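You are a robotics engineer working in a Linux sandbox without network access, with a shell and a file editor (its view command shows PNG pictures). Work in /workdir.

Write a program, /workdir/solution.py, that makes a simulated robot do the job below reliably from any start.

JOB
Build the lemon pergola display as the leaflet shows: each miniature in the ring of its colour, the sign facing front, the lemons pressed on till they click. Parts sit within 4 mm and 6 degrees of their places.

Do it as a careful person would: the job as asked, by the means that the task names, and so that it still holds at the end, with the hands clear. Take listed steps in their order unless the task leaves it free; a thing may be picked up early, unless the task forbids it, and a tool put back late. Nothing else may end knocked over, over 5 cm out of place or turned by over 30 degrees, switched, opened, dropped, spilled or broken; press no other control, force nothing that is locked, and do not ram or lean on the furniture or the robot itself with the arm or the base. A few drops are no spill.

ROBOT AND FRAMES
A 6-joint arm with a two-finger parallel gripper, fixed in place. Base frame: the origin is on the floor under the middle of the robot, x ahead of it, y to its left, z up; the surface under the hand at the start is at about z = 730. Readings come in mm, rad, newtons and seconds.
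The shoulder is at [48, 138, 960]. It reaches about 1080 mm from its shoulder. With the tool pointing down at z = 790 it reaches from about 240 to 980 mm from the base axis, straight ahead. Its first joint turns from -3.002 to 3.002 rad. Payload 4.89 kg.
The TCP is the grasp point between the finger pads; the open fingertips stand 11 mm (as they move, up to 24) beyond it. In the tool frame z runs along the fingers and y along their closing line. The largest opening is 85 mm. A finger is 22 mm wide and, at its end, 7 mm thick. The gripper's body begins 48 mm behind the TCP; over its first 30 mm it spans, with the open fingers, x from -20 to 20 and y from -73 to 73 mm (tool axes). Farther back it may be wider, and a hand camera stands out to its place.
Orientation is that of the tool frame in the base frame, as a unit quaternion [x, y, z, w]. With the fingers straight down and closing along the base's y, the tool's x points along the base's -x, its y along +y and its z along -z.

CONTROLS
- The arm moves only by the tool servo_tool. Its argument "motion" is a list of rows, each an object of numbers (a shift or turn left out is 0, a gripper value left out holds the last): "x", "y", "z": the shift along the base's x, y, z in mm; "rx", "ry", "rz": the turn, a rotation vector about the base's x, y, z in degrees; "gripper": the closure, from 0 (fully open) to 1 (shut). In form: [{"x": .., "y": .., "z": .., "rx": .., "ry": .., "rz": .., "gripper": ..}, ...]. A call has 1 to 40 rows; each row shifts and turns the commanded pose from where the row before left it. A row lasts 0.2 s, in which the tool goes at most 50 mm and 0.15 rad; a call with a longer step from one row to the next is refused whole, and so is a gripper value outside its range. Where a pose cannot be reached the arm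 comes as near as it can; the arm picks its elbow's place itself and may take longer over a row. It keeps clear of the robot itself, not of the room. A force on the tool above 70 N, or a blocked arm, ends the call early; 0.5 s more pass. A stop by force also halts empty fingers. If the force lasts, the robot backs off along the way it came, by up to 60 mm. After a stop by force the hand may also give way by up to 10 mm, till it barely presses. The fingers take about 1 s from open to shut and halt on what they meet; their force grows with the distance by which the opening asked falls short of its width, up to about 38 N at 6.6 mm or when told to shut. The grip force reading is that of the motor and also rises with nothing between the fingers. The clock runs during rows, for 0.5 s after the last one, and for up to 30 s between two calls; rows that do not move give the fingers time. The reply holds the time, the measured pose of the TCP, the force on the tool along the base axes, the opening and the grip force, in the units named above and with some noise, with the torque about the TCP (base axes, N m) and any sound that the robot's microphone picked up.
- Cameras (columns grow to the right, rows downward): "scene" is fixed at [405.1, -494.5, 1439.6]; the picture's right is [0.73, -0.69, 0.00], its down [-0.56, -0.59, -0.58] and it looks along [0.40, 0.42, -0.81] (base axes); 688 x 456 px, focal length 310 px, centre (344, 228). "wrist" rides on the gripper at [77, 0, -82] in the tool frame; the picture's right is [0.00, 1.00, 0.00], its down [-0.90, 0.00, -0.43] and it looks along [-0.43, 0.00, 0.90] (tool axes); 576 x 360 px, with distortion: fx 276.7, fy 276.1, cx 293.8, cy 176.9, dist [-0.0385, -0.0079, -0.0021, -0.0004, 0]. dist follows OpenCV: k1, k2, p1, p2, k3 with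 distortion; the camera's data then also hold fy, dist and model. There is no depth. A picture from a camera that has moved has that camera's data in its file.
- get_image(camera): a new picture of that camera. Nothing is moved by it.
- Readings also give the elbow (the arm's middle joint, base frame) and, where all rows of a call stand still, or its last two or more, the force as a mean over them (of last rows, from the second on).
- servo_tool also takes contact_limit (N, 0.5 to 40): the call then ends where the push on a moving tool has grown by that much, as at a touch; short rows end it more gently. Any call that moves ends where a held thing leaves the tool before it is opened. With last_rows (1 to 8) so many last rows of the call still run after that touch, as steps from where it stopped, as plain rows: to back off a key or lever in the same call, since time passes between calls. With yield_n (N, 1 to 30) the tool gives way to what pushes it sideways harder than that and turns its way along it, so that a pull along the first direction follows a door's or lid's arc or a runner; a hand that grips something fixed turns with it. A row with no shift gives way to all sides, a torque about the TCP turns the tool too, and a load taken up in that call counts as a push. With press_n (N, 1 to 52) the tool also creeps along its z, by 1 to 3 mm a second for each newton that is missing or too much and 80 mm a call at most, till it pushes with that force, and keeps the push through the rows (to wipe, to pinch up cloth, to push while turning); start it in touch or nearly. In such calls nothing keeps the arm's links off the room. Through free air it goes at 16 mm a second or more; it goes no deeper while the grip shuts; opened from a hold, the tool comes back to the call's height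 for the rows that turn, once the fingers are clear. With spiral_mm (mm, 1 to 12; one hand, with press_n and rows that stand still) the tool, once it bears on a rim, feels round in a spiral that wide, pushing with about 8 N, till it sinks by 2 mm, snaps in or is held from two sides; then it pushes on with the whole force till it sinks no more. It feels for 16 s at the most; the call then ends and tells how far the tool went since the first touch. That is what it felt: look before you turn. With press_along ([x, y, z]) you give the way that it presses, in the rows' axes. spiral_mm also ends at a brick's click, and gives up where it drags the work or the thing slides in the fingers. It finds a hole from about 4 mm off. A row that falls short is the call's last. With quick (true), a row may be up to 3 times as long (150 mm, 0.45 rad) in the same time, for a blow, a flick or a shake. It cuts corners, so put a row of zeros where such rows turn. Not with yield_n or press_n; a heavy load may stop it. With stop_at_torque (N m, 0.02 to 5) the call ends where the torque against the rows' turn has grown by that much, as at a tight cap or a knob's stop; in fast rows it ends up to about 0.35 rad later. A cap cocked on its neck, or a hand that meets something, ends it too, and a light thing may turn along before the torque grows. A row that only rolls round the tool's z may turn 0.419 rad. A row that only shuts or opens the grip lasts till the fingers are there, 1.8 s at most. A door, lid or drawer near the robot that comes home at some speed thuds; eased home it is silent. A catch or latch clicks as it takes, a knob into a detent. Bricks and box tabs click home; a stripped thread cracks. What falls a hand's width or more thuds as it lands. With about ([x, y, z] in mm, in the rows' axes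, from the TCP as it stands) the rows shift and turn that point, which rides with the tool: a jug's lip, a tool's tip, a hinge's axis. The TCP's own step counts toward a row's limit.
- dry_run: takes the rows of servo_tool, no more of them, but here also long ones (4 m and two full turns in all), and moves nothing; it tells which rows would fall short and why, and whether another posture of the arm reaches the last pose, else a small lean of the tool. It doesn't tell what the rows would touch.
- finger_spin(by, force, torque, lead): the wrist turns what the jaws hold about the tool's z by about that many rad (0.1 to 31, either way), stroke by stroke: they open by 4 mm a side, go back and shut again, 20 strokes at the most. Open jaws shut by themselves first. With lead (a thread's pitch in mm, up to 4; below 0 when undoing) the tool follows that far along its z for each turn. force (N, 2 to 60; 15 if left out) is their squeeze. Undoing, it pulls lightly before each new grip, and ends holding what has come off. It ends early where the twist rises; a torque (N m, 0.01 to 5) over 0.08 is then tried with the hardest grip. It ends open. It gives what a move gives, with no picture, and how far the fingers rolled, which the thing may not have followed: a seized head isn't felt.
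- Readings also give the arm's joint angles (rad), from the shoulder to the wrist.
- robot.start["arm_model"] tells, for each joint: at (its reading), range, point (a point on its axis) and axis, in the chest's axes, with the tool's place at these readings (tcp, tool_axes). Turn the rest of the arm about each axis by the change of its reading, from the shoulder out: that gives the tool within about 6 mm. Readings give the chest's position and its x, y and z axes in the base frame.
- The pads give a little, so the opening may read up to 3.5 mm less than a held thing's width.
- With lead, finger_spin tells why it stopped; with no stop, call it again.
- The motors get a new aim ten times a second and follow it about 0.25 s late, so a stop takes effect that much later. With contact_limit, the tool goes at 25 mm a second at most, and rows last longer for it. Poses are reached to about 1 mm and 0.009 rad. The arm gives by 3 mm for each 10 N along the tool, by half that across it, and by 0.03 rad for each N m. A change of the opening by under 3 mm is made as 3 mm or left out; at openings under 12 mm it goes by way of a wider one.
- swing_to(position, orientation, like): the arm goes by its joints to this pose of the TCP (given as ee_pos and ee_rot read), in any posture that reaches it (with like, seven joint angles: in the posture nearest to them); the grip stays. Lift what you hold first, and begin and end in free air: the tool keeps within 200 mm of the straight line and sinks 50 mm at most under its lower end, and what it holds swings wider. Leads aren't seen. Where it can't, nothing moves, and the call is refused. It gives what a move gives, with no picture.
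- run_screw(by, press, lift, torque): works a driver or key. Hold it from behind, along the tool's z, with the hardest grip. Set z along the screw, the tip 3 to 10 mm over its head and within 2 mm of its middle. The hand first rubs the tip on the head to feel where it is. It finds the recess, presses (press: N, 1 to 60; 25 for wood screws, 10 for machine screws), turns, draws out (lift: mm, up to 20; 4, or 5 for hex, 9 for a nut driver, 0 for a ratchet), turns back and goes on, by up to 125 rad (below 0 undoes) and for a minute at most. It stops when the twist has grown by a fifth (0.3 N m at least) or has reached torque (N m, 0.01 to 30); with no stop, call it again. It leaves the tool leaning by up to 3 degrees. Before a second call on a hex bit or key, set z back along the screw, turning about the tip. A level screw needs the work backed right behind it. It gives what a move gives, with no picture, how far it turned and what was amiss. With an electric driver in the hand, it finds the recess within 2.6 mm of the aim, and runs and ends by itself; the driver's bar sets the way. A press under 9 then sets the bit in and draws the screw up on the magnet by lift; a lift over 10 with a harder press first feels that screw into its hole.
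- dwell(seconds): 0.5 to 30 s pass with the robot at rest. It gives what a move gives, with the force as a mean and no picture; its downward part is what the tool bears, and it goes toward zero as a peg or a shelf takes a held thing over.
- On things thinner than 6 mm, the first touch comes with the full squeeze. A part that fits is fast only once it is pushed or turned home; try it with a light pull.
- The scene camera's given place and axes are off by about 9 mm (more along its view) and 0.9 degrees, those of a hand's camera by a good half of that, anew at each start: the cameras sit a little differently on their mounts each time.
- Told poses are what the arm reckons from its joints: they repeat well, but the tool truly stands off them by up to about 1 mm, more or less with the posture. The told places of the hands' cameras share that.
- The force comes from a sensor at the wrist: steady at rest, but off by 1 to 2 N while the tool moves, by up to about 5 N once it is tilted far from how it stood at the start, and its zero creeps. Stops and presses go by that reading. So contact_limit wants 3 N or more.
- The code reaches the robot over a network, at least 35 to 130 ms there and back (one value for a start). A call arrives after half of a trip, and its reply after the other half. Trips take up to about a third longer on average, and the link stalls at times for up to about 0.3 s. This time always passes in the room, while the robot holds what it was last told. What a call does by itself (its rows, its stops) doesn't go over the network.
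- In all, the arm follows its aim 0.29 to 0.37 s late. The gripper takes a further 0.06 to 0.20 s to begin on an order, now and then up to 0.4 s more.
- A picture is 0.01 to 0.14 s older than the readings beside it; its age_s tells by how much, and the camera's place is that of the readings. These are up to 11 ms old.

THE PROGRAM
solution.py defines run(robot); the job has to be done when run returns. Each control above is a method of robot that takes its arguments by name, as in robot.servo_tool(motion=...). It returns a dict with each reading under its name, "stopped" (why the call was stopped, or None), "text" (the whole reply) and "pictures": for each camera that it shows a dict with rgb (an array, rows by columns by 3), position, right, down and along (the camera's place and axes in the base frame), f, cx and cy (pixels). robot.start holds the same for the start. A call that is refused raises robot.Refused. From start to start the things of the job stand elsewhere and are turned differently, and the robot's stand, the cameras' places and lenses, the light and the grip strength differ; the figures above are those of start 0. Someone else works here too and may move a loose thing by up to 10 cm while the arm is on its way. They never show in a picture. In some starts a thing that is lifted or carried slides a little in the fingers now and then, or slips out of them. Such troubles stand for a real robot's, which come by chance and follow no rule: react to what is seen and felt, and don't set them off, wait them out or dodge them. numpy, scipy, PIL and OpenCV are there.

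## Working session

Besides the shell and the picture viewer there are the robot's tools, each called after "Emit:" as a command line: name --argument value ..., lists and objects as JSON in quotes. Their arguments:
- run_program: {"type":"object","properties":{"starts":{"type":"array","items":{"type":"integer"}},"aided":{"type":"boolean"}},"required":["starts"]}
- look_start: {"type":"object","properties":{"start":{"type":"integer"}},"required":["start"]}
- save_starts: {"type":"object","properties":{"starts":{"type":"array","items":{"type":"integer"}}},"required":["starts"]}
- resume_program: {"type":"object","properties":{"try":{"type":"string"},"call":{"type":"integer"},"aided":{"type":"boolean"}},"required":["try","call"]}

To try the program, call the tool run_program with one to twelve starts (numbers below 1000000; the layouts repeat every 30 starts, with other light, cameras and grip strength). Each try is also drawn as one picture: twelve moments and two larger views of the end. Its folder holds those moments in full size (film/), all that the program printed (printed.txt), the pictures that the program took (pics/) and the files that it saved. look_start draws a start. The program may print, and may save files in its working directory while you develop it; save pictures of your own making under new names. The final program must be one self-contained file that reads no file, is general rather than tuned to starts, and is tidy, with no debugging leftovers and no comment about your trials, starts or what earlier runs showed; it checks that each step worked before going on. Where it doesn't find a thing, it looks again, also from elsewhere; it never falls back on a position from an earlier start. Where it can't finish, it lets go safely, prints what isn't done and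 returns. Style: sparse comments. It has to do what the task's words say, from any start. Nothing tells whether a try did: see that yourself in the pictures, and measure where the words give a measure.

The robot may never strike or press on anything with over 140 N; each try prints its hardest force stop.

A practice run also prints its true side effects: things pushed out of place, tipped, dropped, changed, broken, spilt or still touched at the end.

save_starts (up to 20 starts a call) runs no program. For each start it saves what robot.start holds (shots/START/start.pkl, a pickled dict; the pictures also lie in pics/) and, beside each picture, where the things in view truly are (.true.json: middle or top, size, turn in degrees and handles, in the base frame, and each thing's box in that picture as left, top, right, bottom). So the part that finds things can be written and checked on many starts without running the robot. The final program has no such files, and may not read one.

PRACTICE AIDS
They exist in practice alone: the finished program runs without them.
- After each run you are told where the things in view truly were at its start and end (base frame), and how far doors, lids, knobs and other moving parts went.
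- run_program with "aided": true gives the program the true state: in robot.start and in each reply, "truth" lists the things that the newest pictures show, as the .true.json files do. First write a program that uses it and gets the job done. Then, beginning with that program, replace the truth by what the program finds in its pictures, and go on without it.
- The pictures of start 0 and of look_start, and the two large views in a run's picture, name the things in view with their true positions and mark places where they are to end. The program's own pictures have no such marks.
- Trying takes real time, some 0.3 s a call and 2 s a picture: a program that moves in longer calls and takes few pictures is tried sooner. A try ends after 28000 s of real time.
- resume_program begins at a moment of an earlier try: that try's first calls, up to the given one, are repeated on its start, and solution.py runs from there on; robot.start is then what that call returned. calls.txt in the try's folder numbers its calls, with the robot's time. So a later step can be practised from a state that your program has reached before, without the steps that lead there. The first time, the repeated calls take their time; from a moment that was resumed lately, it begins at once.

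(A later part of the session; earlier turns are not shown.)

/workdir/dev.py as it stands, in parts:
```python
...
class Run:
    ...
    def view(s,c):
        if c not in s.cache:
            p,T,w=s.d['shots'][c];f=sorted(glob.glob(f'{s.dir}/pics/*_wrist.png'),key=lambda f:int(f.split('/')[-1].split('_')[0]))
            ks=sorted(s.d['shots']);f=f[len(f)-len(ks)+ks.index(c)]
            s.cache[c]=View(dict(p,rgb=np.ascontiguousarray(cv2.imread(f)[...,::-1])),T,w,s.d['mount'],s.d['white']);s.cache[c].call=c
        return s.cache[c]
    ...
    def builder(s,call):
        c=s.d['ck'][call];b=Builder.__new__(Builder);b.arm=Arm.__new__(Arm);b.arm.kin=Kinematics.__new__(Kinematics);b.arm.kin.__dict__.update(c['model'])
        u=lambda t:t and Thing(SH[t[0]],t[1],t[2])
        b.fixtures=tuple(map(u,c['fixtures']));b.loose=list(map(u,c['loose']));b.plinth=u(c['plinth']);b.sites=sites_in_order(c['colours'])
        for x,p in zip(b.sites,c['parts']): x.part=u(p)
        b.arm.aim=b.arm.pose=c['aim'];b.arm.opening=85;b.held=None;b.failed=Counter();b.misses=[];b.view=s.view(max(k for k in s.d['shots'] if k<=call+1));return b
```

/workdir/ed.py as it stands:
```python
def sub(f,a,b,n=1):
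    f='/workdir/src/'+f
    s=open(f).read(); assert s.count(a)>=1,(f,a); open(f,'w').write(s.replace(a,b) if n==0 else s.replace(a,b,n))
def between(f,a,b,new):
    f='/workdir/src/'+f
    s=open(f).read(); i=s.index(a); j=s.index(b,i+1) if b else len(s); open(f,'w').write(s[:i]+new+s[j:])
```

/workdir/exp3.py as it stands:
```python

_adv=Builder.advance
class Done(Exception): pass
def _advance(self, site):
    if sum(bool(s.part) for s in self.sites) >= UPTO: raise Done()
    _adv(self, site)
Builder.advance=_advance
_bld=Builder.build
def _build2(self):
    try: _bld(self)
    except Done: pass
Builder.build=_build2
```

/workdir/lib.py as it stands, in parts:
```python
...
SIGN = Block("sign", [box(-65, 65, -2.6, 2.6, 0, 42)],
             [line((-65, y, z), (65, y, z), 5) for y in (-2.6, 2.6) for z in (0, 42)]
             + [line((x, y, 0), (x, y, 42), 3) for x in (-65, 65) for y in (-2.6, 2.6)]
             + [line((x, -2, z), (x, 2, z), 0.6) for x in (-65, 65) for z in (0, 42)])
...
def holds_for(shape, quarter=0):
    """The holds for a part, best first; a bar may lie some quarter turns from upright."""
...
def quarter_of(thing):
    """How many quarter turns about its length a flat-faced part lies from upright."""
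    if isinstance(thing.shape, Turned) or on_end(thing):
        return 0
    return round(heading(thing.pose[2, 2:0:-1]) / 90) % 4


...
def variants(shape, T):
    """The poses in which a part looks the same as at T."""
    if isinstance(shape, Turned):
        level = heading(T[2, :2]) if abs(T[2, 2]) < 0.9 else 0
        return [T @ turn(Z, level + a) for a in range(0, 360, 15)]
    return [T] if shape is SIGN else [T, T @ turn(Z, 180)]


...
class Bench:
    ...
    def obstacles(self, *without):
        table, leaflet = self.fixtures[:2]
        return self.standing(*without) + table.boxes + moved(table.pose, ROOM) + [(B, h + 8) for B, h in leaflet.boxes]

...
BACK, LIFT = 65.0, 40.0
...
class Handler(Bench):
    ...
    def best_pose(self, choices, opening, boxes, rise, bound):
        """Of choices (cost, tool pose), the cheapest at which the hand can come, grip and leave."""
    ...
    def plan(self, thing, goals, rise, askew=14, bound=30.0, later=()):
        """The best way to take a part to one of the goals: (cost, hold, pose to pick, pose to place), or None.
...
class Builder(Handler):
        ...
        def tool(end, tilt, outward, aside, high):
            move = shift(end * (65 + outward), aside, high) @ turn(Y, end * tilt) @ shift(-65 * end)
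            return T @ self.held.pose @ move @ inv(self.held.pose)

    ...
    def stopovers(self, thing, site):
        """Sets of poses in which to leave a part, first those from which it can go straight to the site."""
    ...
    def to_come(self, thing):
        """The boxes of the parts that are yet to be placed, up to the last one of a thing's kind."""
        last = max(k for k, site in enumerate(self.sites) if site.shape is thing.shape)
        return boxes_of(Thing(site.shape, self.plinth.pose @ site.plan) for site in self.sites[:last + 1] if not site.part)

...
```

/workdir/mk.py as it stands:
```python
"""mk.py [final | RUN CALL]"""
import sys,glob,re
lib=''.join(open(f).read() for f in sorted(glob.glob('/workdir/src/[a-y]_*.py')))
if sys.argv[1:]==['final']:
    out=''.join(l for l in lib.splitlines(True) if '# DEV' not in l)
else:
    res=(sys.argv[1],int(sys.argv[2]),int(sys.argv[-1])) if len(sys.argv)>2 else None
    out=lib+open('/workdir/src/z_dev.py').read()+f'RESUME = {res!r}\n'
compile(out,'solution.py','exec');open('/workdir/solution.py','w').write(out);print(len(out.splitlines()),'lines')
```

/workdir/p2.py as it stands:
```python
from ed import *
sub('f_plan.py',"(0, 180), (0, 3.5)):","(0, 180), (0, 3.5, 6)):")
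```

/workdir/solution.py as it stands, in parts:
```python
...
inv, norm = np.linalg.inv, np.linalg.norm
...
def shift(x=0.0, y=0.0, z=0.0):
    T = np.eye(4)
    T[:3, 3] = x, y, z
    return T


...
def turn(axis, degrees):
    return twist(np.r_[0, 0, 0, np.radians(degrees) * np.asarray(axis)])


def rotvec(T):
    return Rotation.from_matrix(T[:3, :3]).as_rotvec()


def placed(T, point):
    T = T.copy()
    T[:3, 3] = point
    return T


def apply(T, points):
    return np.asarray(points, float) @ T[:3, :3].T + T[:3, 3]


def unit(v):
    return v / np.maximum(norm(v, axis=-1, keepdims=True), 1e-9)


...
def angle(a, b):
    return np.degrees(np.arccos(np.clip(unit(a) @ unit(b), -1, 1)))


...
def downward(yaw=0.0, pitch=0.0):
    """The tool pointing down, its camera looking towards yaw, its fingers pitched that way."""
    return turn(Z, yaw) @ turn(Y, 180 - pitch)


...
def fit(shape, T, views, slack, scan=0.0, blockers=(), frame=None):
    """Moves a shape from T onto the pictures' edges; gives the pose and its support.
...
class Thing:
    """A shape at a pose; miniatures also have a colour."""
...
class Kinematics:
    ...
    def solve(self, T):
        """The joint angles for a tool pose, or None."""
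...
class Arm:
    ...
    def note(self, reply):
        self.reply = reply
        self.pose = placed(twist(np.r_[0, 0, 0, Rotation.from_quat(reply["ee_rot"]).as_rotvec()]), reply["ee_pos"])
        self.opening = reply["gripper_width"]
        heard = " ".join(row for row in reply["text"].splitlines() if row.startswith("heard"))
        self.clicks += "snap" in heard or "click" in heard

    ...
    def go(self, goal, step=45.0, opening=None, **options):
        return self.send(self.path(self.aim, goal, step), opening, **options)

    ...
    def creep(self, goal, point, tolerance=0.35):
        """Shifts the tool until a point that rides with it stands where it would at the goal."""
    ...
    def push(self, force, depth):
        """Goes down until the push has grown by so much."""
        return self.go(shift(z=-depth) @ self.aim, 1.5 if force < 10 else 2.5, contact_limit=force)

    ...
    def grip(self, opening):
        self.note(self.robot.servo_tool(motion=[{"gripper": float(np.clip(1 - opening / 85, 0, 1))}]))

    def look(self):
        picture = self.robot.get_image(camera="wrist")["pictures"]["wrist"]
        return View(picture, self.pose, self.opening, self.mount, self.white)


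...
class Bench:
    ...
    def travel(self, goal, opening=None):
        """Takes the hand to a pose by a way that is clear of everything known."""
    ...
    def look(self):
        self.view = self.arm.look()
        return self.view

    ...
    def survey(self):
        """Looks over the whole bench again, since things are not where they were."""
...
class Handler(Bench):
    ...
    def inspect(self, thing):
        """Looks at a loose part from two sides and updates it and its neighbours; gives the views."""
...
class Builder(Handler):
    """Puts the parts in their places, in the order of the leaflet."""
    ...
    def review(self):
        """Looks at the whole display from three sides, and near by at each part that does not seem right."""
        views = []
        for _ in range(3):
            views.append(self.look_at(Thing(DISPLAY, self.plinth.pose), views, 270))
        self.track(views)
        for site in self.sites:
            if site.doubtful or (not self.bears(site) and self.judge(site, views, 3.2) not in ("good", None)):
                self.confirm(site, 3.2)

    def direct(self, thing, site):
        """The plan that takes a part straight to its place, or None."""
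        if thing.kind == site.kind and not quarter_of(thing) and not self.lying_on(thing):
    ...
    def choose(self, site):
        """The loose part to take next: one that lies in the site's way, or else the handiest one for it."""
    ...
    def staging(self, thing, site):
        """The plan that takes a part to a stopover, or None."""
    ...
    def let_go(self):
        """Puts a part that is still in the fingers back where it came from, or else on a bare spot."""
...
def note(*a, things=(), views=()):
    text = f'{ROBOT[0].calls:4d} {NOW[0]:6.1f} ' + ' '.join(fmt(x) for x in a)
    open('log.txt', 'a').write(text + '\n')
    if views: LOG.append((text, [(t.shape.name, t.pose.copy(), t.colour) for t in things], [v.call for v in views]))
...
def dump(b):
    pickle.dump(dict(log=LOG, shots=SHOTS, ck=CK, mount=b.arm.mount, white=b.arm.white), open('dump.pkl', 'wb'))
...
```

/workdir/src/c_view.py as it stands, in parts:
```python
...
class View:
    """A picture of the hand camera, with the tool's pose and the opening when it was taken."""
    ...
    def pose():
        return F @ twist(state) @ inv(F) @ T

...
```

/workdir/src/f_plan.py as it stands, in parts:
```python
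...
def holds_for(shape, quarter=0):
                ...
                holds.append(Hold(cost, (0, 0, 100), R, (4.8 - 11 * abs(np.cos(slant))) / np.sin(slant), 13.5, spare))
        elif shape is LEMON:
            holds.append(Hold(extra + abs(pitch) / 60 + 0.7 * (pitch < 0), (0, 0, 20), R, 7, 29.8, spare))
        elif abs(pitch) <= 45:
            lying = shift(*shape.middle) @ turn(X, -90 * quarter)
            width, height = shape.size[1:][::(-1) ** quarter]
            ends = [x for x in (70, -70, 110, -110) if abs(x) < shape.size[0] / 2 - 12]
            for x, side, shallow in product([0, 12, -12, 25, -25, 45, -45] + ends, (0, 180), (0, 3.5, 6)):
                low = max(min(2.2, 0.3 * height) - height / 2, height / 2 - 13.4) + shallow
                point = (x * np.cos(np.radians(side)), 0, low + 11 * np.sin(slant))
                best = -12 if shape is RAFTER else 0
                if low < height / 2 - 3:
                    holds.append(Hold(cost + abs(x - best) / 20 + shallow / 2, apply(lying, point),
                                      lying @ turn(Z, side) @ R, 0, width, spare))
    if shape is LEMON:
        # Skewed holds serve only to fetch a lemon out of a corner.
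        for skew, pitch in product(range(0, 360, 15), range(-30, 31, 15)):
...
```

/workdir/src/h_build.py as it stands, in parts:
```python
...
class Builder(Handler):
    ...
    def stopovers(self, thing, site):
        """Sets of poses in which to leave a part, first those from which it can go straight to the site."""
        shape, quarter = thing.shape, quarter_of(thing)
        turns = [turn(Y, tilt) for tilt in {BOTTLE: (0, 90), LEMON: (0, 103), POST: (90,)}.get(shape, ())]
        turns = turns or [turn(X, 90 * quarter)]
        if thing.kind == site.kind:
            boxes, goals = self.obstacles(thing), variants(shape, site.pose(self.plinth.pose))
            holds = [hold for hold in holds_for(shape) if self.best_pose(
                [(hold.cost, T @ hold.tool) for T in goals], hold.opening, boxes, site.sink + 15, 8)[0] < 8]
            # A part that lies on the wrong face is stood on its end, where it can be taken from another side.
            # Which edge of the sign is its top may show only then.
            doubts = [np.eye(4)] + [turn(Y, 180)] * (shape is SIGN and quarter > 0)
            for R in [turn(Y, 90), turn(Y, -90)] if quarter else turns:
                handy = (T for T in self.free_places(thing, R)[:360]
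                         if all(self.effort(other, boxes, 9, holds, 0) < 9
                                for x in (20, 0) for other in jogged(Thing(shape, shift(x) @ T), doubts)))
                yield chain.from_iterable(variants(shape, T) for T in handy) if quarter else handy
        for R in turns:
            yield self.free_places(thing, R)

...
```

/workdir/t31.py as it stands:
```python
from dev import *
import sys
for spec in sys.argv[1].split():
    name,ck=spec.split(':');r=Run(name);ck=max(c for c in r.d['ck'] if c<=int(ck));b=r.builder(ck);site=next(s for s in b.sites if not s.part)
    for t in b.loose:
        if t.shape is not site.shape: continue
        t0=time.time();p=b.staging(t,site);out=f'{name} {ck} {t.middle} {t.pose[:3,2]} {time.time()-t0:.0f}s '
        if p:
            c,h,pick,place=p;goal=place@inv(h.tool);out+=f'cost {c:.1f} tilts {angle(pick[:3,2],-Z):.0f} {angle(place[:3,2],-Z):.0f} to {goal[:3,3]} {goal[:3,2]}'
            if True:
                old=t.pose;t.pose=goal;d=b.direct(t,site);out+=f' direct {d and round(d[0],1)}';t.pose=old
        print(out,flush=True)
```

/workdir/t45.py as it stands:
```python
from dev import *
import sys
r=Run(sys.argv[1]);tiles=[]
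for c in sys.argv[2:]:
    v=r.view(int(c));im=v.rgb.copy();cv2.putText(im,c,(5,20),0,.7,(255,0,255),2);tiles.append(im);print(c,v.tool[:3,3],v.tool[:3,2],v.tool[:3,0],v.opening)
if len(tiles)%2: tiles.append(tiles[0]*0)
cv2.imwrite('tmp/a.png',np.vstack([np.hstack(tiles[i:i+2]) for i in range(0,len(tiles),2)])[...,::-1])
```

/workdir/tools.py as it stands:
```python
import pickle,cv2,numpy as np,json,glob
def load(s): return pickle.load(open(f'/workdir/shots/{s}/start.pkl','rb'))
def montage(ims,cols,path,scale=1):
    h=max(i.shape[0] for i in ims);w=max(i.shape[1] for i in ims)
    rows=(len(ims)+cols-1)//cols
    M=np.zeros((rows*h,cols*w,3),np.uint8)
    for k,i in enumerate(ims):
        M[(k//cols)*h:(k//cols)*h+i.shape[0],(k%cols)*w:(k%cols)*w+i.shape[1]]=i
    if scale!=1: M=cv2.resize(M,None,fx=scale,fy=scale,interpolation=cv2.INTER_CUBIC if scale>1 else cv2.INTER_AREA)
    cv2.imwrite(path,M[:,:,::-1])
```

```bash
cd /workdir && cut -c1-170 runs/038_start23/log.txt
```

```text
 198  347.9 --- checkpoint 5 cpu 0.56
 202  356.7 inspect sign [552.6 26.7 759.3] [4.2 62.4 4.9] tilt 123.45 merit 0.05
 202  356.7 TROUBLE the sign is not where it was
 226  383.3 surveyed 15 15 [0.2 0.1 -0.0]
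 226  383.3 --- checkpoint 5 cpu 34.00
 230  419.8 inspect sign [649.1 -121.7 732.2] [-0.4 -0.3 -0.5] tilt 89.80 merit 0.98
 230  419.8 stage sign 2.77 tilts 0.22 0.00 open 56 [-45.0 -21.6 21.0] to [720.5 243.8 762.0]
 233  434.8 hover [0.0 0.2 -0.1] merit 1.06
 235  440.8 shut 42.10 [-0.6 0.1 0.9] [0.1 -0.4 0.6]
 240  450.4 in hand 0 [-0.2 -0.3 -0.0] [0.0 0.0 0.3] merit 0.56
 240  450.4 in hand 0.05 [-0.0 0.0 0.1] [-0.0 3.5 -0.1] merit 0.68
 240  450.4 in hand 0.17 [-1.4 0.0 2.1] [0.0 2.9 -0.1] merit 0.80
 241  451.7    creep [0.5 1.3 -0.6] [-4.4 0.8 -5.3]
 242  452.6    creep [-0.0 -0.1 -0.2] [-4.4 0.8 -5.3]
 243  457.4 set down 0.09
 245  460.7 --- checkpoint 5 cpu 46.38
 249  467.9 inspect sign [765.8 241.4 740.2] [0.3 -0.3 -0.2] tilt 89.53 merit 1.09
 249  467.9 stage sign 0.13 tilts 0.47 0.00 open 56 [-0.0 -21.6 21.0] to [757.3 66.9 762.0]
 252  484.0 hover [0.0 -0.0 -0.0] merit 0.73
 254  489.9 shut 42.10 [-1.4 0.1 3.5] [-0.1 -0.5 0.9]
 259  496.2 in hand 0 [0.2 -0.1 0.0] [0.0 0.0 -0.1] merit 0.55
 259  496.2 in hand 0.05 [-0.0 0.0 2.0] [0.0 -0.7 0.2] merit 0.79
 259  496.2 in hand 0.17 [-0.5 -0.3 3.8] [0.0 -2.1 -0.1] merit 0.76
 260  497.5    creep [-1.2 0.0 -0.2] [-2.3 -4.7 5.8]
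 261  498.4    creep [0.1 0.1 -0.1] [-2.3 -2.7 5.8]
 262  503.0 set down -1.47
 264  506.6 --- checkpoint 5 cpu 59.41
 268  514.5 inspect sign [756.3 66.6 740.0] [-0.3 0.1 1.1] tilt 89.49 merit 1.05
 268  514.5 stage sign 0.09 tilts 0.52 0.00 open 56 [-0.0 -21.6 21.0] to [653.9 377.0 754.1]
 271  529.8 hover [-0.0 -0.0 -0.1] merit 1.01
 273  535.6 shut 42.10 [-0.2 0.4 0.6] [-0.6 -0.7 0.8]
 275  539.8 SOUND heard: thud
 275  539.8 STOP stopped in row 8: the held thing left the tool; the commanded pose is now the measured one [-0.3 0.3 0.0] [111.4 -301.7 166.3] [heard: thud stopped in ro
 275  539.8 TROUBLE the arm was stopped on its way (stopped in row 8: the held thing left the tool; the commanded pose is now the measured one)
 313  646.2 surveyed 15 15 [-0.0 0.1 0.0]
 313  646.2 --- checkpoint 5 cpu 117.73
 317  684.7 inspect sign [753.7 -2.8 760.1] [-0.5 0.5 0.6] tilt 90.49 merit 0.75
 317  684.7 stage sign 2.46 tilts 0.60 0.00 open 56 [-45.0 21.6 21.0] to [725.5 221.2 762.0]
 320  700.2 hover [0.4 -0.2 -0.1] merit 0.84
 322  706.2 shut 0.00 [-2.0 1.7 9.0] [0.8 -0.0 4.3]
 324  710.5 TROUBLE the fingers did not close on the sign
 348  734.1 surveyed 15 15 [-0.1 -0.2 -0.1]
 348  734.1 --- checkpoint 5 cpu 156.23
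 348  734.1 hemmed in sign [754.8 14.4 751.5] 30.00
 352  770.5 inspect sign [754.5 13.8 750.5] [-0.3 -0.5 -1.0] tilt 53.07 merit 0.77
 356  776.5 inspect lemon [637.7 6.8 744.5] [0.2 0.2 0.3] tilt 102.37 merit 0.63
 356  776.5 stage lemon 7.15 tilts 57.37 45.00 open 44 [-12.0 0.0 32.0] to [678.9 370.7 762.0]
 359  787.7 hover [0.0 0.1 -0.0] merit 0.62
 361  792.9 shut 29.90 [0.1 -1.1 1.4] [-0.1 -0.4 -0.8]
 366  804.7 in hand 0 [-0.0 -0.0 -0.0] [0.0 -0.0 0.0] merit 0.26
 366  804.7 in hand 0.05 [-0.0 -0.0 -0.1] [0.0 -0.7 0.0] merit 0.27
 366  804.7 in hand 0.17 [-0.5 0.0 -0.0] [0.0 -0.4 0.0] merit 0.27
 367  805.8    creep [0.2 0.2 0.7] [-0.3 -5.3 -1.1]
 368  810.7 set down -0.12
 370  814.2 --- checkpoint 5 cpu 163.10
 370  814.2 hemmed in sign [755.2 14.1 750.6] 30.00
 374  826.5 inspect sign [754.8 13.7 750.6] [-0.4 -0.4 -0.1] tilt 127.07 merit 0.77
 374  826.5 TROUBLE the sign can't be taken
 398  855.4 surveyed 15 15 [0.2 0.0 0.1]
 398  855.4 --- checkpoint 5 cpu 191.31
 398  855.4 hemmed in sign [755.2 14.1 749.9] 30.00
 402  889.1 inspect sign [754.9 13.9 750.4] [-0.3 -0.2 0.5] tilt 53.10 merit 0.78
 402  889.1 TROUBLE the sign can't be taken
 426  916.3 surveyed 15 15 [-0.1 -0.2 -0.1]
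 426  916.3 --- checkpoint 5 cpu 212.68
 430  944.2 inspect sign [755.0 13.7 750.6] [-0.3 0.6 0.5] tilt 53.14 merit 0.81
 430  944.2 TROUBLE the sign can't be taken
 454  969.5 surveyed 15 15 [-0.1 0.2 -0.0]
 454  969.5 --- checkpoint 5 cpu 238.08
 454  969.5 hemmed in sign [755.2 14.4 749.7] 30.00
 458 1000.8 inspect sign [755.0 13.8 750.5] [-0.2 -0.6 0.8] tilt 53.16 merit 0.80
 458 1000.8 TROUBLE the sign can't be taken
 482 1027.2 surveyed 15 15 [0.1 -0.1 0.2]
 482 1027.2 --- checkpoint 5 cpu 267.20
 482 1027.2 hemmed in sign [755.2 14.1 749.6] 30.00
 486 1062.8 inspect sign [754.8 13.9 750.4] [-0.5 -0.2 0.8] tilt 53.15 merit 0.79
 486 1062.8 TROUBLE the sign can't be taken
```

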